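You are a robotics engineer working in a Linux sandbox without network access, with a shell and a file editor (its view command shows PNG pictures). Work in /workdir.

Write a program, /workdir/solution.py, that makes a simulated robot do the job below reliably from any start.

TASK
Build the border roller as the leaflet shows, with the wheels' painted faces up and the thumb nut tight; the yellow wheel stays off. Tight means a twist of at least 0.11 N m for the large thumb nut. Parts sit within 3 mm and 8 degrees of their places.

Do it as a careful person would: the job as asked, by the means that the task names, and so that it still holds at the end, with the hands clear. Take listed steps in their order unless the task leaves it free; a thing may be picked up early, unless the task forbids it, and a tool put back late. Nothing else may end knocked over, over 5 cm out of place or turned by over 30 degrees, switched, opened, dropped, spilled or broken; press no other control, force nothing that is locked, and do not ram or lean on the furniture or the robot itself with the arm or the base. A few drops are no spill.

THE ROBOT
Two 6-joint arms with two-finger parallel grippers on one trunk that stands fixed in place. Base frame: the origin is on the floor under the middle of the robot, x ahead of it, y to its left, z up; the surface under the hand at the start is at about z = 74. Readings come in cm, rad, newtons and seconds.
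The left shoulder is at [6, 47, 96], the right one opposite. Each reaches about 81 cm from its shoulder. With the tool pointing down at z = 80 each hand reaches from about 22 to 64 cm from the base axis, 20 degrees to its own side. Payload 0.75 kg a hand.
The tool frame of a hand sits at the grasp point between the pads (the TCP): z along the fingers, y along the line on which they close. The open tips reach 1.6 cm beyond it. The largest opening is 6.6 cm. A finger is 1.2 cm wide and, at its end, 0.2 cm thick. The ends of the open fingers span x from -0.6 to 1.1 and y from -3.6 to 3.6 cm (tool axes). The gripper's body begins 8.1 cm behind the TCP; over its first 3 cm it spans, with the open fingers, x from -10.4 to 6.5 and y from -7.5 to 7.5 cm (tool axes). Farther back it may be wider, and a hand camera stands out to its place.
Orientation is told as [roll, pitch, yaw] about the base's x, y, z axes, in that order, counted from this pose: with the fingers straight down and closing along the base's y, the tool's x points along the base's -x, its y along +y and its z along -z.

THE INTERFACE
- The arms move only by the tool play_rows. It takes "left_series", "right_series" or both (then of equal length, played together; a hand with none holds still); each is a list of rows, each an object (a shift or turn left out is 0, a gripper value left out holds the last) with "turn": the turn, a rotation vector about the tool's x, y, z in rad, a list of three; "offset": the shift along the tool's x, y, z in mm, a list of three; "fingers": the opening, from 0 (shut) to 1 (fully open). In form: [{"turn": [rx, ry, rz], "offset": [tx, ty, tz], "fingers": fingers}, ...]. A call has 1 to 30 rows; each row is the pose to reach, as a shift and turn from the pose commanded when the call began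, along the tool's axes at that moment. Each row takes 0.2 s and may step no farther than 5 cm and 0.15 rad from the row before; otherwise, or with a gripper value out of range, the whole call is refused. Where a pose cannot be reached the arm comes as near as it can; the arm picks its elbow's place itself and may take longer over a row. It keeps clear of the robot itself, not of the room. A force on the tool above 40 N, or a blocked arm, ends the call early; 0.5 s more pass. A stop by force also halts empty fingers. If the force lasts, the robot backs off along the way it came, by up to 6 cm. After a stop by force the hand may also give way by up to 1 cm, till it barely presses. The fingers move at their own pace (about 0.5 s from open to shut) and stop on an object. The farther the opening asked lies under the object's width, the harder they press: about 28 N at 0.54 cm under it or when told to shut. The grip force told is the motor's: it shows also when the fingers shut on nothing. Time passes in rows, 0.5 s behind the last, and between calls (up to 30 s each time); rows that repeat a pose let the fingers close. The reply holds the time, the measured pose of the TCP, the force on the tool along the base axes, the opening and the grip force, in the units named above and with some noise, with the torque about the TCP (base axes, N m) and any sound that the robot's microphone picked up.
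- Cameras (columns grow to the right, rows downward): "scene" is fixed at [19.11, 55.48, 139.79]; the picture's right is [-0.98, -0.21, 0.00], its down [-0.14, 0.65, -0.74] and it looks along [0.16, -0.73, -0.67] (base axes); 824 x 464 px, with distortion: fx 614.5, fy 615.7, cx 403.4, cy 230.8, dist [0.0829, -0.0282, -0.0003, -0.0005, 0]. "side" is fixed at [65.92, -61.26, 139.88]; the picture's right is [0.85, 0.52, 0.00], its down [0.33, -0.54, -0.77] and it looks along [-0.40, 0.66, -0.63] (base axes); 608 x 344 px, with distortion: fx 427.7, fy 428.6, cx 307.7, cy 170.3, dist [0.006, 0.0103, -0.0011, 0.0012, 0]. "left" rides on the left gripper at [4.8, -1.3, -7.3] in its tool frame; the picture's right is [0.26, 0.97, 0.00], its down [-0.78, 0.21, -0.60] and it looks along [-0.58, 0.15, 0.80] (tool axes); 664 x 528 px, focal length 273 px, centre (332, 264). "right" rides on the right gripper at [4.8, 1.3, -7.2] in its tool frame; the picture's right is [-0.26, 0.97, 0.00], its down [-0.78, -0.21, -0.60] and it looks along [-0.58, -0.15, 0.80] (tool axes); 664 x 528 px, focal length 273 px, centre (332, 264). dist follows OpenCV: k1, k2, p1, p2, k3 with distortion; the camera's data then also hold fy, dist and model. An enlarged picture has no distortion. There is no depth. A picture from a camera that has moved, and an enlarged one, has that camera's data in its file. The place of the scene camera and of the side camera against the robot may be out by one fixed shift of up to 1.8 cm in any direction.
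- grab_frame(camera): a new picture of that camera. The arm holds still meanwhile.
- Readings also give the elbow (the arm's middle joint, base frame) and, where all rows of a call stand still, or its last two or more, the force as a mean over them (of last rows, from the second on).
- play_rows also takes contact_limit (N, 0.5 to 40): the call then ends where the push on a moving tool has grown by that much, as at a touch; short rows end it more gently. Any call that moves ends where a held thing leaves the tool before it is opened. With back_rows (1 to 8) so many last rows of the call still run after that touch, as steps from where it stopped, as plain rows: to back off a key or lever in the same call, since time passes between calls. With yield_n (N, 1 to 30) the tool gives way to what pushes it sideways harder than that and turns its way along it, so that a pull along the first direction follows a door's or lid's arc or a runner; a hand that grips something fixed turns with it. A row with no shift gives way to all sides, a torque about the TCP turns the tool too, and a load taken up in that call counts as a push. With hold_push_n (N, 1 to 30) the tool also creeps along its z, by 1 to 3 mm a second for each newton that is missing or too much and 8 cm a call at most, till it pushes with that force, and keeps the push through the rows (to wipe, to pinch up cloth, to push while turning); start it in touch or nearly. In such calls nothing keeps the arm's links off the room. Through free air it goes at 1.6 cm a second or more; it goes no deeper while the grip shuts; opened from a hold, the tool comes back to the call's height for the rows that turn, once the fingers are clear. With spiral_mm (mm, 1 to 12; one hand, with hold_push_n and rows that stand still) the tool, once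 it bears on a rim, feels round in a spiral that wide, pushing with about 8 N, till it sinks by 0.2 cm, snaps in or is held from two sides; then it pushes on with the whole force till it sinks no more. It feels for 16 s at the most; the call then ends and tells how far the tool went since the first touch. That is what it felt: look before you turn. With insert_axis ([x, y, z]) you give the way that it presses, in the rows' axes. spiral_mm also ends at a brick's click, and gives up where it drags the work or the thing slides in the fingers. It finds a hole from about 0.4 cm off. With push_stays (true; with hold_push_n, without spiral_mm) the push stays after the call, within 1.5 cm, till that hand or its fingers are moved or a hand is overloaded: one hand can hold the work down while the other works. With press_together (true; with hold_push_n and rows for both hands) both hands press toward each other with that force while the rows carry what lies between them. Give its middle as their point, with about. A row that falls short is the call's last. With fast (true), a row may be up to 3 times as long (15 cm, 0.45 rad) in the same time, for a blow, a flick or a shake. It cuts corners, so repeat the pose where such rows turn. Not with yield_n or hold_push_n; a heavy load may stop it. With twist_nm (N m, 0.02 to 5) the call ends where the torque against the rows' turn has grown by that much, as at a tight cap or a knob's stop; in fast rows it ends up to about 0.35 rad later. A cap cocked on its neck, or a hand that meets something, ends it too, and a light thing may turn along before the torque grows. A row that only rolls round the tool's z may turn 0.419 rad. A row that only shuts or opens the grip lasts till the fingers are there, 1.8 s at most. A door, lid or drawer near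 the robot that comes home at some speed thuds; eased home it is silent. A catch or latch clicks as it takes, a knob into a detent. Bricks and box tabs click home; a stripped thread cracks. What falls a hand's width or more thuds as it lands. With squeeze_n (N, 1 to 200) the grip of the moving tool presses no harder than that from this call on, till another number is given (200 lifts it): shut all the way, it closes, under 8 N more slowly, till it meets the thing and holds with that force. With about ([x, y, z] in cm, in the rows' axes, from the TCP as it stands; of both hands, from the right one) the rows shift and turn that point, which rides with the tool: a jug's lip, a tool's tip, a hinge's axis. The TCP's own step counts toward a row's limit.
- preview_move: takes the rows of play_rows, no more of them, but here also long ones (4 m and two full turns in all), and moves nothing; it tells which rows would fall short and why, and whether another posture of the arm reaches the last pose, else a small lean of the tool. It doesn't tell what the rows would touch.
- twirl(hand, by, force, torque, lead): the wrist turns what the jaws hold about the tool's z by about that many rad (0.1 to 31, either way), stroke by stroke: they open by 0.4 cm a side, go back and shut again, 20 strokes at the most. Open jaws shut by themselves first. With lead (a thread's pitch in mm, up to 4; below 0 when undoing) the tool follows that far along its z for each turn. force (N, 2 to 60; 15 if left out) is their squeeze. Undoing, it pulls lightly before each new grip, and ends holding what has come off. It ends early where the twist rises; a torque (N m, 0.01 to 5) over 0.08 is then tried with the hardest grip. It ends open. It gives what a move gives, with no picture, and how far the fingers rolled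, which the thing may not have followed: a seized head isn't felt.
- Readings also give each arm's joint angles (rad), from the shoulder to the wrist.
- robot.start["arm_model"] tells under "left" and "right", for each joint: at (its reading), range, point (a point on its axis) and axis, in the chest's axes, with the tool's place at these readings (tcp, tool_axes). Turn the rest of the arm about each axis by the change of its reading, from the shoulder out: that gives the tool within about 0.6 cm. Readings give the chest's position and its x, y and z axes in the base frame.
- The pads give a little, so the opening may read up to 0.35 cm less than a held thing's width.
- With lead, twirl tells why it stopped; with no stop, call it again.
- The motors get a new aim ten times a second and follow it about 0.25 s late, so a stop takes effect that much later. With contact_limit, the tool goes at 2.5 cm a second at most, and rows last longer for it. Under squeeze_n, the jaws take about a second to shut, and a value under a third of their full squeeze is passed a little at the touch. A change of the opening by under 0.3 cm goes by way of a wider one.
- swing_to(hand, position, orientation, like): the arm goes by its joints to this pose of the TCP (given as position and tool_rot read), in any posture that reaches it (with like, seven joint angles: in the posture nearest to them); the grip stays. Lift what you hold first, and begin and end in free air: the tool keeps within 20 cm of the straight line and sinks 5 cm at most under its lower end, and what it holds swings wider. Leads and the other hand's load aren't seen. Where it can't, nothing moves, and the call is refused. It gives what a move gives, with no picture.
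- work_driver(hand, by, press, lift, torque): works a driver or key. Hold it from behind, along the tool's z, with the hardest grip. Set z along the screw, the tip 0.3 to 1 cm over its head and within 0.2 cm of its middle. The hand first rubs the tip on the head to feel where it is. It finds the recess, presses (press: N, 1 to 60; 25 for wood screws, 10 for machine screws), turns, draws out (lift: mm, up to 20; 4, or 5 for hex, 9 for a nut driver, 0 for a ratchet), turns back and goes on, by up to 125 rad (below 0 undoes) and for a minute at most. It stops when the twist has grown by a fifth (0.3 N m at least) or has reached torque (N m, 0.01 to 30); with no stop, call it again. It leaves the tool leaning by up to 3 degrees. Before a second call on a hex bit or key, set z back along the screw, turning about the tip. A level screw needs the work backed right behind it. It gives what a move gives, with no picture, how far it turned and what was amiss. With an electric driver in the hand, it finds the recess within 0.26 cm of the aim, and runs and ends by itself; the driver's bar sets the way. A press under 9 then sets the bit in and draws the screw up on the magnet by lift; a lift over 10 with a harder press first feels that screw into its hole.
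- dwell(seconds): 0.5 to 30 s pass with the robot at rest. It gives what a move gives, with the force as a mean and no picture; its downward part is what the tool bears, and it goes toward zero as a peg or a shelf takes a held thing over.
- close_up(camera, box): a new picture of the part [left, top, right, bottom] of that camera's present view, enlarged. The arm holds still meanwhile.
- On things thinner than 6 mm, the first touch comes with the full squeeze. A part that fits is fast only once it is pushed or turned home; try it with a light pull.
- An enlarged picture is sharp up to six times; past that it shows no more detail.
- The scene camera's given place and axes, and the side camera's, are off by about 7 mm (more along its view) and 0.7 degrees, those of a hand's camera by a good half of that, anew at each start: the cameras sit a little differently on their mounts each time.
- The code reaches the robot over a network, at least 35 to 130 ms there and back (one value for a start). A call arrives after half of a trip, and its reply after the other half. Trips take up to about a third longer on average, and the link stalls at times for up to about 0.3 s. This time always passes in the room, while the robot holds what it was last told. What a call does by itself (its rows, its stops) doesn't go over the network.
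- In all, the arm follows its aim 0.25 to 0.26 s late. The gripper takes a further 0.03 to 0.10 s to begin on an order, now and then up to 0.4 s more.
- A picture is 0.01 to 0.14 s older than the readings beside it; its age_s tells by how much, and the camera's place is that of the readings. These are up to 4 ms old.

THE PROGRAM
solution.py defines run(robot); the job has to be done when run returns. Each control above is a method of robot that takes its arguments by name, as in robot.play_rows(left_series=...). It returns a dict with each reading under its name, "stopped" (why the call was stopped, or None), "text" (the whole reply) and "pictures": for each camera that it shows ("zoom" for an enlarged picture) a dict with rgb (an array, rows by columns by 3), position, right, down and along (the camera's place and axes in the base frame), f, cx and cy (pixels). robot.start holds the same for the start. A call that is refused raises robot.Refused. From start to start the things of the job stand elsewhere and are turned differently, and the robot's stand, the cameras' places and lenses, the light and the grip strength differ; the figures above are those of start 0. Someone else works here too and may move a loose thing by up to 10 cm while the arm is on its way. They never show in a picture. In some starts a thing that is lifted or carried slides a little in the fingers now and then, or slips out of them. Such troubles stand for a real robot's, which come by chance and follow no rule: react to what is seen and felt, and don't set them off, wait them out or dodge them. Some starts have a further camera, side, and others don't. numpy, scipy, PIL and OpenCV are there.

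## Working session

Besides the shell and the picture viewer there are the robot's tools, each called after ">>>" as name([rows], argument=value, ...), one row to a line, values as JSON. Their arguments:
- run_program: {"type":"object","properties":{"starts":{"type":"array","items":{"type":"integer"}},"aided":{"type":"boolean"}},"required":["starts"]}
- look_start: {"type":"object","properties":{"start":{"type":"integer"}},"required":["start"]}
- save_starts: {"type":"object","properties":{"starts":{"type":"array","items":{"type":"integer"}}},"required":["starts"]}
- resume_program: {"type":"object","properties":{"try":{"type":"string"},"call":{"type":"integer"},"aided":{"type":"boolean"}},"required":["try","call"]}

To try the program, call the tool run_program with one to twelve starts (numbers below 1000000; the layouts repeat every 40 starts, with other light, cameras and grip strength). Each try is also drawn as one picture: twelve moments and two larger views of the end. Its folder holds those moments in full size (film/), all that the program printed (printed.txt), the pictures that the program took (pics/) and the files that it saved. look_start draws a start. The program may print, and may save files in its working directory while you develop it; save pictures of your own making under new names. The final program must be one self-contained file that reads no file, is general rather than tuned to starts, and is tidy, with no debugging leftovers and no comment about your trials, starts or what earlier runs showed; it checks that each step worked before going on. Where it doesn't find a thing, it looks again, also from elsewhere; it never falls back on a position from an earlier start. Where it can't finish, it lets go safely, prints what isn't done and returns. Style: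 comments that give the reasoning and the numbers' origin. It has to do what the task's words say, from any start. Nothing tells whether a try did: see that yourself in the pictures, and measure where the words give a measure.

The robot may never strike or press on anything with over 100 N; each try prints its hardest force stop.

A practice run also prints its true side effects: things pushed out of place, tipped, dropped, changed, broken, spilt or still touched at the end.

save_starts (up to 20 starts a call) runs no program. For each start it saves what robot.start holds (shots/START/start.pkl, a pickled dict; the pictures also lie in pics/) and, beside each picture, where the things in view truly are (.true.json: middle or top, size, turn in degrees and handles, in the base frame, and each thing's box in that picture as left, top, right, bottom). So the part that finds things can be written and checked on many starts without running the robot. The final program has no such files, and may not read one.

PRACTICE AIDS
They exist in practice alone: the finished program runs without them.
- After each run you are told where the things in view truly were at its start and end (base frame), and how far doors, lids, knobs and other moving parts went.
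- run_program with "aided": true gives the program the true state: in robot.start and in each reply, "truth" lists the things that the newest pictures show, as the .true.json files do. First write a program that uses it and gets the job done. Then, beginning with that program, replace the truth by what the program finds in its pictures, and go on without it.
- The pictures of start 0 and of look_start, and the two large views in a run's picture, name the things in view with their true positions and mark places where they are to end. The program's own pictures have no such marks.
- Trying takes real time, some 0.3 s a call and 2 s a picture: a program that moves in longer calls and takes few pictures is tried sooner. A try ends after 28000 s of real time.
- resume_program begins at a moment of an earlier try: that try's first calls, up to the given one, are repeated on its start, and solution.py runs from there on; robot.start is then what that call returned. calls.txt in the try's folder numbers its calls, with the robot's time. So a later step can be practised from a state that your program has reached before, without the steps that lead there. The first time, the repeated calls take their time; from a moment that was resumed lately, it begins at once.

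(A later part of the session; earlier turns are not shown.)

>>> run_program(starts=[4,31,9,35,27,0])

```text
start 4: the program ran to its end; ended at 707 s after 448 calls; force stops 0; side effects: none; picture: runs/017_start4/film.png
truly, at the start (base frame, cm): roller handle middle [40.5, -11.7, 79.1], turned -167.0 degrees; black spacer middle [33.1, 15.0, 74.4], turned -75.0 degrees; blue wave wheel middle [46.2, 11.4, 74.8], turned -49.0 degrees; black spacer middle [35.7, 4.6, 74.4], turned 93.0 degrees; green tree wheel middle [35.7, -27.4, 74.8], turned 41.0 degrees; black spacer middle [49.3, -21.2, 74.4], turned -173.0 degrees; red hill wheel middle [39.4, -0.7, 74.8], turned 0.0 degrees; large thumb nut middle [34.6, -19.2, 74.7], turned 150.0 degrees; blue globe segment middle [32.4, -40.3, 79.9], turned -90.0 degrees; red globe segment middle [40.6, -40.3, 79.9], turned -90.0 degrees; green globe segment middle [48.8, -40.3, 79.9], turned -90.0 degrees; yellow road wheel middle [55.7, -17.0, 74.8], turned -129.0 degrees; drying board middle [44.7, -40.0, 74.9], turned -90.0 degrees; purple globe segment middle [57.0, -40.3, 79.9], turned -90.0 degrees; leaflet middle [72.1, -7.0, 87.3], turned -94.0 degrees; globe pillar middle [48.2, -50.5, 84.0], turned 180.0 degrees
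truly, at the end (base frame, cm): roller handle middle [31.5, -5.4, 79.1], turned -80.0 degrees; black spacer middle [30.2, 2.5, 76.2], turned -79.0 degrees; blue wave wheel middle [30.2, 2.5, 77.4], turned -37.0 degrees; black spacer middle [30.2, 2.5, 81.0], turned -146.0 degrees; green tree wheel middle [30.2, 2.5, 79.8], turned 25.0 degrees; black spacer middle [30.2, 2.5, 78.6], turned 139.0 degrees; red hill wheel middle [30.2, 2.5, 82.2], turned -131.0 degrees; large thumb nut middle [30.2, 2.5, 83.8], turned 50.0 degrees; blue globe segment middle [32.4, -40.3, 79.9], turned -90.0 degrees; red globe segment middle [40.6, -40.3, 79.9], turned -90.0 degrees; green globe segment middle [48.8, -40.3, 79.9], turned -90.0 degrees; drying board middle [44.7, -40.0, 74.9], turned -90.0 degrees; model hut middle [48.8, 37.8, 75.3], turned 180.0 degrees; south cap middle [34.7, -53.0, 79.3], turned -90.0 degrees; long sand layer middle [44.0, 47.4, 74.5], turned -90.0 degrees; lighthouse tower middle [50.8, 43.4, 76.2], turned -175.0 degrees
Looking again: the right arm was stopped: stopped in row 11 (right hand): the held thing left the tool; the commanded pose is now the measured one.
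Looking again: the right arm was stopped: stopped in row 7 (right hand): the held thing left the tool; the commanded pose is now the measured one.
The roller is built and its nut is tight.

start 31: the program ran to its end; ended at 552 s after 391 calls; force stops 0; side effects: none; picture: runs/017_start31/film.png
truly, at the start (base frame, cm): roller handle middle [33.3, -10.1, 79.1], turned -101.0 degrees; black spacer middle [24.9, 6.3, 74.4], turned -46.0 degrees; blue wave wheel middle [25.0, 16.9, 74.8], turned -131.0 degrees; black spacer middle [20.9, -1.6, 74.4], turned 3.0 degrees; green tree wheel middle [47.4, 13.6, 74.8], turned 15.0 degrees; black spacer middle [48.0, -17.8, 74.4], turned 86.0 degrees; red hill wheel middle [36.2, 24.7, 74.8], turned 6.0 degrees; large thumb nut middle [49.9, 4.1, 74.7], turned 125.0 degrees; yellow road wheel middle [45.7, -7.0, 74.8], turned -129.0 degrees; red globe segment middle [30.6, -30.3, 79.9], turned -90.0 degrees; green globe segment middle [38.8, -30.3, 79.9], turned -90.0 degrees; model hut middle [38.8, 47.8, 75.3], turned 180.0 degrees; blue globe segment middle [22.4, -30.3, 79.9], turned -90.0 degrees; purple globe segment middle [47.0, -30.3, 79.9], turned -90.0 degrees; drying board middle [34.7, -30.0, 74.9], turned -90.0 degrees; lighthouse tower middle [40.8, 53.4, 76.2], turned -175.0 degrees
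truly, at the end (base frame, cm): roller handle middle [33.0, -8.0, 79.1], turned -100.0 degrees; black spacer middle [34.3, -0.1, 81.0], turned -43.0 degrees; blue wave wheel middle [34.3, -0.1, 77.4], turned -85.0 degrees; black spacer middle [34.3, -0.1, 78.6], turned -160.0 degrees; green tree wheel middle [34.3, -0.1, 79.8], turned 92.0 degrees; black spacer middle [34.3, -0.1, 76.2], turned -34.0 degrees; red hill wheel middle [34.3, -0.1, 82.2], turned 69.0 degrees; large thumb nut middle [34.3, -0.1, 83.8], turned -178.0 degrees; red globe segment middle [30.6, -30.3, 79.9], turned -90.0 degrees; blue globe segment middle [22.4, -30.3, 79.9], turned -90.0 degrees; green globe segment middle [38.8, -30.3, 79.9], turned -90.0 degrees; globe pillar middle [38.2, -40.5, 84.0], turned -180.0 degrees; drying board middle [34.7, -30.0, 74.9], turned -90.0 degrees; south cap middle [24.7, -43.0, 79.3], turned -90.0 degrees; purple globe segment middle [47.0, -30.3, 79.9], turned -90.0 degrees; model hut middle [38.8, 47.8, 75.3], turned 180.0 degrees
The roller is built and its nut is tight.

start 9: the program ran to its end; ended at 635 s after 415 calls; force stops 0; side effects: none; picture: runs/017_start9/film.png
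truly, at the start (base frame, cm): roller handle middle [49.2, 12.1, 79.1], turned 178.0 degrees; black spacer middle [35.4, 14.7, 74.4], turned 26.0 degrees; blue wave wheel middle [45.5, 20.2, 74.8], turned 68.0 degrees; black spacer middle [36.2, 35.5, 74.4], turned 174.0 degrees; green tree wheel middle [53.6, -11.2, 74.8], turned 166.0 degrees; black spacer middle [61.8, 19.6, 74.4], turned 36.0 degrees; red hill wheel middle [59.6, 27.5, 74.8], turned -44.0 degrees; large thumb nut middle [34.9, 21.9, 74.7], turned -29.0 degrees; blue globe segment middle [37.4, -20.3, 79.9], turned -90.0 degrees; red globe segment middle [45.6, -20.3, 79.9], turned -90.0 degrees; green globe segment middle [53.8, -20.3, 79.9], turned -90.0 degrees; drying board middle [49.7, -20.0, 74.9], turned -90.0 degrees; south cap middle [39.7, -33.0, 79.3], turned -90.0 degrees; purple globe segment middle [62.0, -20.3, 79.9], turned -90.0 degrees; globe pillar middle [53.2, -30.5, 84.0], turned -180.0 degrees; yellow road wheel middle [60.7, 3.0, 74.8], turned -129.0 degrees
truly, at the end (base frame, cm): roller handle middle [37.7, 6.1, 79.1], turned 60.0 degrees; black spacer middle [33.7, -0.8, 76.2], turned 101.0 degrees; blue wave wheel middle [33.8, -0.8, 77.4], turned 170.0 degrees; black spacer middle [33.8, -0.8, 78.6], turned -115.0 degrees; green tree wheel middle [33.8, -0.8, 79.8], turned -27.0 degrees; black spacer middle [33.8, -0.8, 81.0], turned 87.0 degrees; red hill wheel middle [33.8, -0.8, 82.2], turned -15.0 degrees; large thumb nut middle [33.7, -0.8, 83.8], turned 35.0 degrees; blue globe segment middle [37.4, -20.3, 79.9], turned -90.0 degrees; south cap middle [39.7, -33.0, 79.3], turned -90.0 degrees; red globe segment middle [45.6, -20.3, 79.9], turned -90.0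 degrees; globe pillar middle [53.2, -30.5, 84.0], turned -180.0 degrees; green globe segment middle [53.8, -20.3, 79.9], turned -90.0 degrees; drying board middle [49.7, -20.0, 74.9], turned -90.0 degrees; weighted globe foot middle [49.7, -45.0, 75.7], turned -90.0 degrees
Looking again: the fingers did not close on the nut.
The roller is built and its nut is tight.

start 35: the program ran to its end; ended at 727 s after 313 calls; force stops 0; side effects: none; picture: runs/017_start35/film.png
truly, at the start (base frame, cm): roller handle middle [58.8, 3.8, 79.1], turned 80.0 degrees; black spacer middle [37.0, -23.9, 74.4], turned -72.0 degrees; blue wave wheel middle [33.0, 3.6, 74.8], turned -156.0 degrees; black spacer middle [36.4, -13.9, 74.4], turned 64.0 degrees; green tree wheel middle [52.6, -28.1, 74.8], turned 166.0 degrees; black spacer middle [42.5, -26.2, 74.4], turned 64.0 degrees; red hill wheel middle [50.0, 1.4, 74.8], turned 146.0 degrees; large thumb nut middle [37.9, -30.8, 74.7], turned -105.0 degrees; blue globe segment middle [32.4, -40.3, 79.9], turned -90.0 degrees; red globe segment middle [40.6, -40.3, 79.9], turned -90.0 degrees; yellow road wheel middle [55.7, -17.0, 74.8], turned -129.0 degrees; green globe segment middle [48.8, -40.3, 79.9], turned -90.0 degrees; drying board middle [44.7, -40.0, 74.9], turned -90.0 degrees; model hut middle [48.8, 37.8, 75.3], turned 180.0 degrees; purple globe segment middle [57.0, -40.3, 79.9], turned -90.0 degrees
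truly, at the end (base frame, cm): roller handle middle [58.8, 3.8, 79.1], turned 80.0 degrees; black spacer middle [37.0, -23.9, 74.4], turned -72.0 degrees; blue wave wheel middle [33.0, 3.6, 74.8], turned -156.0 degrees; black spacer middle [36.4, -13.9, 74.4], turned 64.0 degrees; green tree wheel middle [52.6, -28.1, 74.8], turned 166.0 degrees; black spacer middle [42.5, -26.2, 74.4], turned 64.0 degrees; red hill wheel middle [50.0, 1.4, 74.8], turned 146.0 degrees; large thumb nut middle [37.9, -30.8, 74.7], turned -105.0 degrees; blue globe segment middle [32.4, -40.3, 79.9], turned -90.0 degrees; red globe segment middle [40.6, -40.3, 79.9], turned -90.0 degrees; green globe segment middle [48.8, -40.3, 79.9], turned -90.0 degrees; drying board middle [44.7, -40.0, 74.9], turned -90.0 degrees; south cap middle [34.7, -53.0, 79.3], turned -90.0 degrees; model hut middle [48.8, 37.8, 75.3], turned 180.0 degrees; long sand layer middle [44.0, 47.4, 74.5], turned -90.0 degrees; globe pillar middle [48.2, -50.5, 84.0], turned 180.0 degrees
Looking again: the handle is not where it was.
Looking again: the handle is not where it was.
Looking again: the handle is not where it was.
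Looking again: the handle is not where it was.
Looking again: the handle is not where it was.
Looking again: the handle is not where it was.
Looking again: the handle is not where it was.
Looking again: the handle is not where it was.
Not done: putting on the spacer part, putting on the blue part, putting on the spacer part, putting on the green part, putting on the spacer part, putting on the red part, putting on the nut part, tightening the nut.

start 27: the program ran to its end; ended at 1030 s after 568 calls; force stops 0; side effects: none; picture: runs/017_start27/film.png
truly, at the start (base frame, cm): roller handle middle [34.4, 12.0, 79.1], turned 89.0 degrees; black spacer middle [48.0, 2.3, 74.4], turned -62.0 degrees; blue wave wheel middle [36.3, -9.2, 74.8], turned 105.0 degrees; black spacer middle [40.8, 3.8, 74.4], turned -116.0 degrees; green tree wheel middle [27.7, -17.2, 74.8], turned 149.0 degrees; black spacer middle [26.8, -10.3, 74.4], turned 71.0 degrees; red hill wheel middle [24.3, 13.3, 74.8], turned -45.0 degrees; large thumb nut middle [18.8, -9.9, 74.7], turned -130.0 degrees; yellow road wheel middle [45.7, -12.0, 74.8], turned -129.0 degrees; red globe segment middle [30.6, -35.3, 79.9], turned -90.0 degrees; green globe segment middle [38.8, -35.3, 79.9], turned -90.0 degrees; blue globe segment middle [22.4, -35.3, 79.9], turned -90.0 degrees; purple globe segment middle [47.0, -35.3, 79.9], turned -90.0 degrees; leaflet middle [64.2, -4.6, 87.3], turned -86.0 degrees; drying board middle [34.7, -35.0, 74.9], turned -90.0 degrees; globe pillar middle [38.2, -45.5, 84.0], turned -180.0 degrees
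truly, at the end (base frame, cm): roller handle middle [27.3, 7.6, 79.1], turned 45.0 degrees; black spacer middle [21.6, 1.9, 81.0], turned -123.0 degrees; blue wave wheel middle [21.6, 2.0, 77.4], turned -134.0 degrees; black spacer middle [21.6, 2.0, 78.6], turned -175.0 degrees; green tree wheel middle [21.6, 2.0, 79.8], turned 174.0 degrees; black spacer middle [21.6, 2.0, 76.2], turned -127.0 degrees; red hill wheel middle [21.6, 2.0, 82.2], turned -69.0 degrees; large thumb nut middle [18.8, -9.9, 74.7], turned -130.0 degrees; red globe segment middle [30.6, -35.3, 79.9], turned -90.0 degrees; blue globe segment middle [22.4, -35.3, 79.9], turned -90.0 degrees; green globe segment middle [38.8, -35.3, 79.9], turned -90.0 degrees; drying board middle [34.7, -35.0, 74.9], turned -90.0 degrees; purple globe segment middle [47.0, -35.3, 79.9], turned -90.0 degrees; globe pillar middle [38.2, -45.5, 84.0], turned -180.0 degrees; south cap middle [24.7, -48.0, 79.3], turned -90.0 degrees; yellow road wheel middle [45.7, -12.0, 74.8], turned -129.0 degrees
Looking again: the spacer part is not where it was.
Looking again: the right arm was stopped: stopped in row 7 (right hand): the held thing left the tool; the commanded pose is now the measured one.
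Looking again: the fingers did not close on the part.
Looking again: the fingers did not close on the part.
Looking again: the fingers did not close on the part.
Looking again: the fingers did not close on the part.
Looking again: the fingers did not close on the part.
Looking again: the fingers did not close on the part.
Not done: putting on the nut part, tightening the nut.

start 0: the program ran to its end; ended at 653 s after 428 calls; force stops 0; side effects: none; picture: runs/017_start0/film.png
truly, at the start (base frame, cm): roller handle middle [30.0, -5.8, 79.1], turned -156.0 degrees; black spacer middle [45.2, -4.9, 74.4], turned -81.0 degrees; blue wave wheel middle [46.6, 6.9, 74.8], turned -94.0 degrees; black spacer middle [39.8, -27.9, 74.4], turned 20.0 degrees; green tree wheel middle [30.1, -19.4, 74.8], turned 174.0 degrees; black spacer middle [27.6, -25.6, 74.4], turned 26.0 degrees; red hill wheel middle [35.7, 10.4, 74.8], turned -150.0 degrees; large thumb nut middle [20.5, 6.7, 74.7], turned 47.0 degrees; blue globe segment middle [22.4, -35.3, 79.9], turned -90.0 degrees; red globe segment middle [30.6, -35.3, 79.9], turned -90.0 degrees; yellow road wheel middle [45.7, -12.0, 74.8], turned -129.0 degrees; green globe segment middle [38.8, -35.3, 79.9], turned -90.0 degrees; drying board middle [34.7, -35.0, 74.9], turned -90.0 degrees; purple globe segment middle [47.0, -35.3, 79.9], turned -90.0 degrees; leaflet middle [66.4, -2.6, 87.3], turned -91.0 degrees
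truly, at the end (base frame, cm): roller handle middle [33.4, -9.3, 79.1], turned -64.0 degrees; black spacer middle [29.8, -2.1, 78.6], turned -75.0 degrees; blue wave wheel middle [29.9, -2.1, 77.4], turned -34.0 degrees; black spacer middle [29.8, -2.1, 81.0], turned -71.0 degrees; green tree wheel middle [29.8, -2.1, 79.8], turned 89.0 degrees; black spacer middle [29.8, -2.1, 76.2], turned -35.0 degrees; red hill wheel middle [29.8, -2.1, 82.2], turned -91.0 degrees; large thumb nut middle [29.9, -2.1, 83.8], turned 6.0 degrees; blue globe segment middle [22.4, -35.3, 79.9], turned -90.0 degrees; red globe segment middle [30.6, -35.3, 79.9], turned -90.0 degrees; green globe segment middle [38.8, -35.3, 79.9], turned -90.0 degrees; drying board middle [34.7, -35.0, 74.9], turned -90.0 degrees; globe pillar middle [38.2, -45.5, 84.0], turned -180.0 degrees; purple globe segment middle [47.0, -35.3, 79.9], turned -90.0 degrees; south cap middle [24.7, -48.0, 79.3], turned -90.0 degrees; model hut middle [38.8, 42.8, 75.3], turned 180.0 degrees
Looking again: the green part is not where it was.
Looking again: the nut part is not where it was.
The roller is built and its nut is tight.
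```

```bash
cd /workdir; ls; wc -l src/*.py; ls runs | tail -20; cat dev/build.sh; cat dev/run1.py
```

```text
dev
pics
runs
shots
solution.py
src
start0
  305 src/a_base.py
  137 src/b_see.py
  171 src/c_find.py
  282 src/d_plan.py
  443 src/e_job.py
 1338 total
010_start22
010_start31
011_start13
011_start18
011_start3
011_start4
012_start13
012_start18
012_start3
012_start4
013_start18
014_start18
015_start18
016_start18
017_start0
017_start27
017_start31
017_start35
017_start4
017_start9
#!/bin/bash
# build.sh RUNFILE : dev build
cd /workdir; cat src/a_base.py src/b_see.py src/c_find.py src/d_plan.py src/e_job.py $@ > solution.py; python3 -c "import ast;ast.parse(open('solution.py').read())"


_run = run
def run(robot):
    try:
        _run(robot)
    finally:
        pickle.dump((LOG, VIEWS, FITS), open("log.pkl", "wb"))
```

```bash
cd /workdir; cat src/a_base.py src/b_see.py
```

```text
"""Builds the border roller: spacer, blue, spacer, green, spacer, red wheel, thumb nut.

Lengths are in cm and angles in rad, in the base frame, unless a comment says otherwise.
"""
from collections import Counter, namedtuple

import cv2
import numpy as np
from scipy import ndimage
from scipy.optimize import least_squares
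from scipy.spatial.transform import Rotation

TABLE = 74.0
UP = np.array([0.0, 0.0, 1.0])
TOOL_DOWN = np.diag([-1.0, 1.0, -1.0])   # the tool's axes at roll = pitch = yaw = 0
JOINTS = [0, 1, 3, 4, 5, 6]              # the third joint reading is a dummy
OPENING = 6.6
FINGER_TIP = 1.6                         # how far the tips reach beyond the TCP
WRIST = 20.0                             # how far the wrist lies behind it
import pickle, time, traceback #DEV
np.set_printoptions(precision=2, suppress=True, linewidth=200) #DEV
LOG = []; VIEWS = []; FITS = [] #DEV
def say(*a): print(f"[{LOG[-1][5] if LOG else 0:.0f}]", *a, file=open("dev.txt", "a"), flush=True) #DEV


class Trouble(Exception):
    """The job cannot go on."""


class Setback(Exception):
    """A step did not work; the things have to be looked at afresh."""


def rot(vector):
    return Rotation.from_rotvec(vector).as_matrix()


def rot_vector(matrix):
    return Rotation.from_matrix(matrix).as_rotvec()


def wrap(angle):
    return (angle + np.pi) % (2 * np.pi) - np.pi


def heading(angle):
    return np.stack([np.cos(angle), np.sin(angle), np.zeros_like(angle)], -1)


def at(xy, height):
    """The point, or points, at that height above the table."""
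    xy = np.asarray(xy, float)[..., :2]
    return np.concatenate([xy, np.full_like(xy[..., :1], TABLE + height)], -1)


def flat_distance(a, b):
    return float(np.hypot(a[0] - b[0], a[1] - b[1]))


def line_distance(p, a, b):
    """From p to the line between a and b, seen from above."""
    offset, line = (p - a)[..., :2], (b - a)[..., :2]
    share = np.clip((offset * line).sum(-1) / (line ** 2).sum(-1), 0, 1)
    return np.linalg.norm(offset - share[..., None] * line, axis=-1)


def attitude(yaw, lean=0.0):
    """Tool axes with the jaws closing level, the hand camera facing the heading `yaw`,
    and the fingers leaning towards that heading."""
    yaw, lean = np.broadcast_arrays(yaw, lean)
    along = np.sin(lean)[..., None] * heading(yaw) - np.cos(lean)[..., None] * UP
    across = heading(yaw + np.pi / 2)
    return np.stack([np.cross(across, along), across, along], -1)


def yaw_of(R):
    return np.arctan2(-R[..., 0, 1], R[..., 1, 1])


# ---------------------------------------------------------------- the arms

class Chain:
    """One arm's kinematics, from robot.start["arm_model"]."""

    def __init__(self, start, side):
        model = start["arm_model"][side]
        chest_axes = np.array(start["chest axes"], float).T
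        chest = np.array(start["chest position"], float)
        self.home = np.array(model["at"])[JOINTS]
        self.limits = np.array(model["range"])[JOINTS]
        self.points = np.array(model["point"])[JOINTS] @ chest_axes.T + chest
        self.axes = np.array(model["axis"])[JOINTS] @ chest_axes.T
        self.axes /= np.linalg.norm(self.axes, axis=1)[:, None]
        self.tcp = chest_axes @ np.array(model["tcp"]) + chest
        self.tool = Rotation.from_matrix(chest_axes @ np.array(model["tool_axes"]).T).as_matrix()

    def _links(self, q):
        turns = rot(self.axes * (q - self.home)[:, None])
        R, t, points, axes = np.eye(3), np.zeros(3), [], []
        for point, axis, turn in zip(self.points, self.axes, turns):
            points.append(R @ point + t)
            axes.append(R @ axis)
            t = t + R @ (point - turn @ point)
            R = R @ turn
        return R @ self.tcp + t, R @ self.tool, np.array(points), np.array(axes)

    def forward(self, q):
        return self._links(q)[:2]

    def inverse(self, p, R, q):
        """Joint angles near q for the pose, and the error left (turns count with the lever
        from wrist to TCP)."""
        for _ in range(60):
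            now_p, now_R, points, axes = self._links(q)
            error = np.r_[p - now_p, WRIST * rot_vector(R @ now_R.T)]
            if np.linalg.norm(error) < 1e-4:
                break
            jac = np.vstack([np.cross(axes, now_p - points).T, WRIST * axes.T])
            step = np.linalg.solve(jac.T @ jac + 0.05 * np.eye(6), jac.T @ error)
            q = np.clip(q + step * min(1, 0.3 / np.abs(step).max()), *self.limits.T)
        return q, np.linalg.norm(error)


class Arm:
    """An arm with its hand camera. p and R are the tool's true pose: the readings, put
    right by `errors` (six joint offsets, the camera's shift and its turn on the mount)."""

    # Command minus reading of each joint after it has moved in its minus and in its plus
    # direction. Friction makes the two differ; gravity shifts both at shoulder and elbow.
    LAG = np.array([[-0.003, -0.048, -0.02, -0.002, -0.003, -0.002], [0.003, -0.008, 0.0, 0.002, 0.003, 0.002]])

    def __init__(self, robot, side):
        self.robot, self.side = robot, side
        self.sign = 1 if side == "left" else -1
        self.chain = Chain(robot.start, side)
        self.shoulder = self.chain.points[1]
        self.errors = np.zeros(12)
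        self.lag = self.LAG.copy()
        self._take(robot.start)
        self.command = self.q + self.LAG.mean(0)
        self.picture = robot.start["pictures"][side]
        p, R = self.chain.forward(self.q)
        axes = np.array([self.picture[name] for name in ("right", "down", "along")], float).T
        self.mount_p = R.T @ (self.picture["position"] - p)
        self.mount_R = Rotation.from_matrix(R.T @ axes).as_matrix()
        self.mat_colour = np.ones(3)
        self.clear = None      # where in its picture the open fingers leave the view free

    def _take(self, reply):
        """The pose is read finer than the joints are, so the joints are found from it."""
        self.reply = reply
        p = np.array(reply[self.side + "_position"], float)
        R = Rotation.from_euler("xyz", reply[self.side + "_tool_rot"]).as_matrix() @ TOOL_DOWN
        self.q = self.chain.inverse(p, R, np.array(reply[self.side + "_joint angles"])[JOINTS])[0]
        self.width = reply[self.side + "_grip_width"]

    @property
    def p(self):
        return self.chain.forward(self.q + self.errors[:6])[0]

    @property
    def R(self):
        return self.chain.forward(self.q + self.errors[:6])[1]

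    @property
    def twist(self):
        """The torque against a clockwise turn of the upright tool, in N m."""
        return self.reply[self.side + "_moment"][2]

    def camera_pose(self, q, errors=None):
        errors = self.errors if errors is None else errors
        p, R = self.chain.forward(q + errors[:6])
        return p + R @ (self.mount_p + errors[6:9]), R @ self.mount_R @ rot(errors[9:])

    def outward(self, p):
        """The heading from the shoulder to p."""
        return np.arctan2(p[..., 1] - self.shoulder[1], p[..., 0] - self.shoulder[0])

    def roll(self, p, R):
        """About how far the wrist is rolled in that pose."""
        return wrap(yaw_of(R) - self.outward(p - WRIST * R[..., 2]))

    def joints_for(self, p, R):
        """Joint readings at which the tool truly has this pose, elbow up."""
        seed = np.array([-self.sign * self.outward(p - WRIST * R[:, 2]), 0.5, 1.2, 0, 1.3, self.sign * self.roll(p, R)])
        q, error = self.chain.inverse(p, R, np.clip(seed, *self.chain.limits.T))
        if error > 0.05:
            raise Trouble(f"the {self.side} arm cannot reach {np.round(p, 1)}")
        return q - self.errors[:6]

    def anchor(self):
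        """Rows count from the commanded pose, which is not told: command a known one.
        For free air only."""
        self.command = self.q + self.LAG.mean(0)
        p, R = self.chain.forward(self.command)
        rpy = Rotation.from_matrix(R @ TOOL_DOWN).as_euler("xyz")
        self._take(self.robot.swing_to(hand=self.side, position=p.tolist(), orientation=rpy.tolist()))

    def play(self, path, opening=None, **options):
        """Commands the joint vectors in `path`, with rows put in between to stay well under
        the limits of 5 cm and 0.15 rad a row."""
        poses, before = [], self.command
        for q in path:
            (p, R), (last_p, last_R) = self.chain.forward(q), self.chain.forward(before)
            count = int(max(np.linalg.norm(p - last_p) / 4, np.linalg.norm(rot_vector(R @ last_R.T)) / 0.135)) + 1
            poses += [before + (q - before) * (step + 1) / count for step in range(count)]
            before = q
        for first in range(0, len(poses), 25):
            part = poses[first:first + 25]
            base_p, base_R = self.chain.forward(self.command)
            rows = []
            for q in part:
                p, R = self.chain.forward(q)
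                rows.append({"offset": (10 * base_R.T @ (p - base_p)).tolist(),
                             "turn": rot_vector(base_R.T @ R).tolist()})
                if opening is not None:
                    rows[-1]["fingers"] = float(min(1, opening / OPENING))
            q0 = self.q #DEV
            self._take(self.robot.play_rows(**{self.side + "_series": rows}, **options))
            self.command = part[-1]
            LOG.append((self.side, q0, self.q, self.command, len(rows), self.reply["clock"], self.reply[self.side + "_ft_force"], self.width)) #DEV
            if self.reply["stopped"]:
                say("STOPPED", self.reply["stopped"], self.p, self.width, self.reply[self.side + "_ft_force"]) #DEV
                self.command = self.q
                raise Setback(f"the {self.side} arm was stopped: {self.reply['stopped']}")

    def follow(self, goals, opening=None, learn=True):
        """Takes the joints through `goals`. Each is commanded ahead by its lag for the way
        it goes, and in free air that lag is learnt anew from where the joint comes to rest."""
        path, before, lag, way = [], self.q, self.command - self.q, np.zeros(6)
        for goal in goals:
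            way = np.where(np.abs(goal - before) > 3e-4, np.sign(goal - before), way)
            lag = np.where(way > 0, self.lag[1], np.where(way < 0, self.lag[0], lag))
            path.append(goal + lag)
            before = goal
        self.play(path + path[-1:], opening)
        if learn:
            seen = np.clip(self.command - self.q, self.LAG[0] - 0.02, self.LAG[1] + 0.02)
            self.lag += 0.7 * (seen - self.lag) * np.array([way < 0, way > 0])

    def move(self, p, R=None, pace=2.5, opening=None, learn=True):
        """The TCP goes to p along a straight line, at `pace` cm a row."""
        from_p, from_R = self.p, self.R
        turn = np.zeros(3) if R is None else rot_vector(R @ from_R.T)
        count = int(max(np.linalg.norm(p - from_p) / pace, np.linalg.norm(turn) / 0.1)) + 1
        q, goals = self.q + self.errors[:6], []
        for share in np.arange(1, count + 1) / count:
            q = self.chain.inverse(from_p + share * (p - from_p), rot(share * turn) @ from_R, q)[0]
            goals.append(q - self.errors[:6])
        self.follow(goals, opening, learn)
        if self.verbose: say("     move to", p - TABLE * UP, "err mm", 10 * (self.p - p), "deg", 57.3 * rot_vector(self.R @ (rot(turn) @ from_R).T), "F", self.reply[self.side + "_ft_force"], "w", self.width) #DEV
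    verbose = False #DEV

    def travel(self, p, R, opening=None):
        """A long move through free air, straight in joint space but never below its ends."""
        goal = self.joints_for(p, R)
        count = int(max(np.linalg.norm(p - self.p) / 3, np.abs(goal - self.q).max() / 0.11)) + 1
        goals = []
        for share in np.arange(1, count + 1) / count:
            q = self.q + share * (goal - self.q) + self.errors[:6]
            via_p, via_R = self.chain.forward(q)
            via_p[2] = max(via_p[2], self.p[2] + share * (p[2] - self.p[2]))
            goals.append(self.chain.inverse(via_p, via_R, q)[0] - self.errors[:6])
        self.follow(goals, opening)
        if self.verbose: say("     travel to", p - TABLE * UP, "err mm", 10 * (self.p - p), "deg", 57.3 * rot_vector(self.R @ R.T), "w", self.width) #DEV

    def jaws(self, opening, **options):
        self.play([self.command] * 3, opening, **options)

    def relax(self, opening, **options):
        """Commands the middle of each joint's friction band. The arm stays where it is,
        but no longer tends to creep on in the direction it came."""
        self.play([self.q + self.lag.mean(0)] * 3, opening, **options)

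    def roll_to(self, angle, pace, **options):
        """Turns the last joint alone, to that angle clockwise from its middle as seen along
        the fingers. Returns whether it got there without being stopped."""
        turn = angle + self.sign * self.command[5]
        count = int(abs(turn) / pace) + 1
        rows = [{"turn": [0.0, 0.0, float(turn * step / count)]} for step in [*range(1, count + 1), count]]
        before = self.q
        self._take(self.robot.play_rows(**{self.side + "_series": rows}, **options))
        q0 = before; r = self.reply; say(f"   roll t={r['clock']} q7 {-self.sign * q0[5]:.3f}->{-self.sign * self.q[5]:.3f} of {angle:.3f} M", r[self.side + "_moment"], "F", r[self.side + "_ft_force"], "w", self.width, r[self.side + "_grasp_force"], (r["stopped"] or "")[:70], [l for l in r["text"].split("\n") if "sound" in l or "heard" in l]) #DEV
        if self.reply["stopped"]:
            # A stop makes the pose measured at that moment the command; the arm sags only after it.
            self.command = np.r_[before[:5], self.q[5]]
            return False
        self.command = np.r_[self.command[:5], -self.sign * angle]
        return True

    def look(self, centre=None, radius=3.0):
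        """A picture of the hand camera, enlarged to a ball round `centre` if that is given."""
        if centre is None:
            return View(self.robot.grab_frame(camera=self.side)["pictures"][self.side], self)
        c, R = self.camera_pose(self.q)
        x, y, z = (centre - c) @ R
        pic = self.picture
        rows, columns = pic["rgb"].shape[:2]
        z = max(z, 1.0)
        u, v = pic["cx"] + pic["f"] * x / z, pic["cy"] + pic["f"] * y / z
        # Off its axis the wide lens stretches a ball by 1 / cos of the angle.
        half = min(pic["f"] * radius * np.linalg.norm([x, y, z]) / z ** 2, rows / 2)
        u, v = np.clip(u, half, columns - half), np.clip(v, half, rows - half)
        box = [int(u - half), int(v - half), int(u + half), int(v + half)]
        return View(self.robot.close_up(camera=self.side, box=box)["pictures"]["zoom"], self)


# ---------------------------------------------------------------- seeing

# A round thing is known by its rims: radius, depth under the top face, and the arc that shows.
# An arc is a range of the cosine between the rim's outward normal and the way to the camera.
# The sizes were measured in enlarged pictures.
Shape = namedtuple("Shape", "radius height rims")
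ALL, NEAR, FAR = (-1, 1), (0.4, 1), (-1, -0.4)
WHEEL = Shape(2.6, 1.6, [(0.435, 0, ALL), (1.1, 0, ALL), (2.2, 0, ALL)])
SPACER = Shape(1.0, 0.8, [(0.44, 0, ALL), (0.96, 0, FAR), (0.98, 0.8, NEAR), (0.44, 0.7, (-1, -0.8))])
NUT = Shape(1.25, 1.4, [(0.34, 0, ALL), (1.15, 0, ALL)])
HEAD = Shape(1.9, 1.8, [(1.88, 0.2, ALL)])
AXLE = Shape(0.4, 10.3, [(0.2, 0, ALL), (0.3, 0.1, (-1, 0.3))])
GRIP = Shape(1.4, 1.8, [])                                     # the handle's far end
STACKED_WHEEL = WHEEL._replace(rims=WHEEL.rims[1:])            # the axle hides the hole
STACKED_SPACER = SPACER._replace(rims=[(0.98, 0, ALL)])

# Hues as (log red/green, log blue/green) against the grey mat, measured likewise.
PAINTS = {"blue": (-0.34, 0.52), "green": (-0.43, -0.64), "red": (0.9, -0.14), "yellow": (0.13, -1.0)}
GREY, HUB, BRASS, BROWN, BOARD = (0, 0), (0.17, -0.29), (0.2, -0.85), (0.29, -0.13), (0.3, -0.55)

SHAPES = {"spacer": SPACER, "nut": NUT, "handle": AXLE, **dict.fromkeys(PAINTS, WHEEL)}
STACKED = {"spacer": STACKED_SPACER, "nut": NUT, **dict.fromkeys(PAINTS, STACKED_WHEEL)}


def hue_distance(colour, wanted):
    hue = np.log(colour[..., ::2] + 0.02) - np.log(colour[..., 1:2] + 0.02)
    return np.linalg.norm(hue - wanted, axis=-1)


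def edge_field(image, blur):
    """Each pixel's edge as (cos, sin) of twice its normal's angle, so that light-to-dark and
    dark-to-light count alike. The length nears 1 where a colour steps by far more than 10 %."""
    smooth = np.log(cv2.GaussianBlur(image, (0, 0), blur) + 0.08)
    down, right = np.gradient(smooth * 2.5 * blur, axis=(0, 1))
    size = np.sqrt((right ** 2 + down ** 2).sum(2)) + 1e-6
    field = np.dstack([(right ** 2 - down ** 2).sum(2), 2 * (right * down).sum(2)])
    return (field / (size * (size + 0.1))[..., None]).astype(np.float32)


class View:
    """A picture of a hand camera, taken at the arm's last reading. Colours count against
    the mat's, which takes out each camera's cast and brightness."""

    def __init__(self, picture, arm):
        self.arm, self.q, self.raw = arm, arm.q, picture["rgb"]
        self.f, self.middle = picture["f"], np.array([picture["cx"], picture["cy"]])
        self.update()
        VIEWS.append((arm.side, self.c, self.R, self.f, self.middle, arm.mat_colour, arm.p, arm.R)); self.number = len(VIEWS) - 1 #DEV

    def update(self):
        self.c, self.R = self.arm.camera_pose(self.q)
        rgb = (self.raw / self.arm.mat_colour).astype(np.float32)
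        # An overexposed channel is taken to be as bright as the brightest.
        self.rgb = np.where(self.raw >= 248, rgb.max(2, keepdims=True), rgb)

    def project(self, points, pose=None):
        c, R = pose or (self.c, self.R)
        local = (points - c) @ R
        return self.middle + self.f * local[..., :2] / np.maximum(local[..., 2:], 1e-3)

    def sample(self, points, image=None, corner=0):
        """The colours at a 2-d array of points; black outside the picture."""
        pixels = (self.project(points) - corner).astype(np.float32)
        return cv2.remap(self.rgb if image is None else image, pixels, None, cv2.INTER_LINEAR)

    def colour(self, centre, radius):
        """The median colour on a level circle."""
        turns = np.linspace(0, 2 * np.pi, 48, endpoint=False)
        return np.median(self.sample(centre + radius * heading(turns)[None])[0], axis=0)

    def kind_at(self, shape, centre):
        """What the colours on the top face make of a thing whose rims fit there."""
        face = self.colour(centre, 0.75)
        if shape is SPACER:
            return "spacer" if hue_distance(face, GREY) < 0.25 else None
        if shape is NUT:
            # Seen from straight above the brass glints, and outshines the mat.
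            return "nut" if hue_distance(face, BRASS) < 0.55 or face.mean() > 1.15 else None
        # The wooden hub tells a wheel from the leaflet's prints, whose hubs are olive.
        paint = self.colour(centre, 1.65)
        kind = min(PAINTS, key=lambda name: hue_distance(paint, PAINTS[name]))
        return kind if hue_distance(face, HUB) < 0.35 and hue_distance(paint, PAINTS[kind]) < 0.5 else None

    def fit(self, shape, centre, reach, rise=0.0, tilt=0.0, axis=UP):
        """Lays the shape's rims on the picture's edges, within `reach` to the side of `centre`
        (the middle of the top face), `rise` along the axis and `tilt` of the axis.
        Returns the centre, the axis and the match, 0 to 1."""
        FITS.append((self.number, tuple(shape), centre, reach, rise, tilt, axis, traceback.extract_stack()[-2].name)) #DEV
        toward = self.c - centre
        side = np.cross(axis, toward + 1e-3)
        side /= np.linalg.norm(side)
        frame = np.array([np.cross(side, axis), side, axis])
        # Rising along the line of sight leaves the thing's place in the picture alone.
        shifts = np.array([frame[0], side, toward / (toward @ axis)])
        ring = heading(np.linspace(0, 2 * np.pi, 40, endpoint=False))
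        arcs = [(r, depth, ring[(ring[:, 0] >= lo) & (ring[:, 0] <= hi)]) for r, depth, (lo, hi) in shape.rims]
        points = np.vstack([r * arc - depth * UP for r, depth, arc in arcs])
        tangents = np.vstack([np.cross(UP, arc) for _, _, arc in arcs]) @ frame
        run = self.project(centre + points @ frame + 0.01 * tangents) - self.project(centre + points @ frame)
        angle = 2 * np.arctan2(run[:, 0], -run[:, 1])
        normals = np.stack([np.cos(angle), np.sin(angle)], -1)

        bounds = self.project(centre + (1.5 * reach + 1.3 * shape.radius + rise) * ring @ frame)
        corner = np.clip(bounds.min(0) - 8, 0, None).astype(int)
        end = np.clip(bounds.max(0) + 8, 0, 1e4).astype(int)
        crop = self.rgb[corner[1]:end[1], corner[0]:end[0]]
        if min(crop.shape[:2]) < 10:
            return centre, axis, 0.0
        scale = self.f / np.linalg.norm(toward)

        def match(poses, field):
            turned = (points + np.cross(poses[:, None, 3:], points)) @ frame
            edges = self.sample(centre + poses[:, None, :3] @ shifts + turned, field, corner)
            return (edges * normals).sum(2).mean(1)

        # Cross-entropy search: draw poses, keep the best, draw again from their spread.
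        random = np.random.default_rng(0)
        limit = np.array([reach, reach, rise, tilt, tilt, 0])
        size = max(rim[0] for rim in shape.rims)
        coarse = max(0.03 * size + 0.012 * reach, 0.8 / scale)
        fine = max(0.012, 0 if rise else 0.02 * size, 0.8 / scale)    # the distance may be 2 % out
        field = edge_field(crop, coarse * scale)
        draws = int(min(8000, (300 + 4 * (reach / coarse) ** 2) * (1 + 8 * rise)))
        poses = random.uniform(-1, 1, (draws, 6)) * limit * [1, 1, 0.8, 0.3, 0.3, 0]
        poses = poses[np.argsort(-match(poses, field))[:1]]
        spread = np.diag(np.minimum(limit, [1.5 * coarse, 1.5 * coarse, 0.2, 0.08, 0.08, 0]) ** 2)
        for step in range(16 if rise else 8):
            if step == 5:
                field = edge_field(crop, fine * scale)
            poses = np.clip(random.multivariate_normal(poses.mean(0), spread, 300 if rise else 100), -limit, limit)
            scores = match(poses, field)
            poses = poses[np.argsort(-scores)[:len(poses) // 10]]
            spread = 0.2 * spread + 1.6 * np.cov(poses.T)
        best = poses.mean(0)
        return centre + best[:3] @ shifts, rot(best[3:] @ frame) @ axis, float(scores.max())
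```

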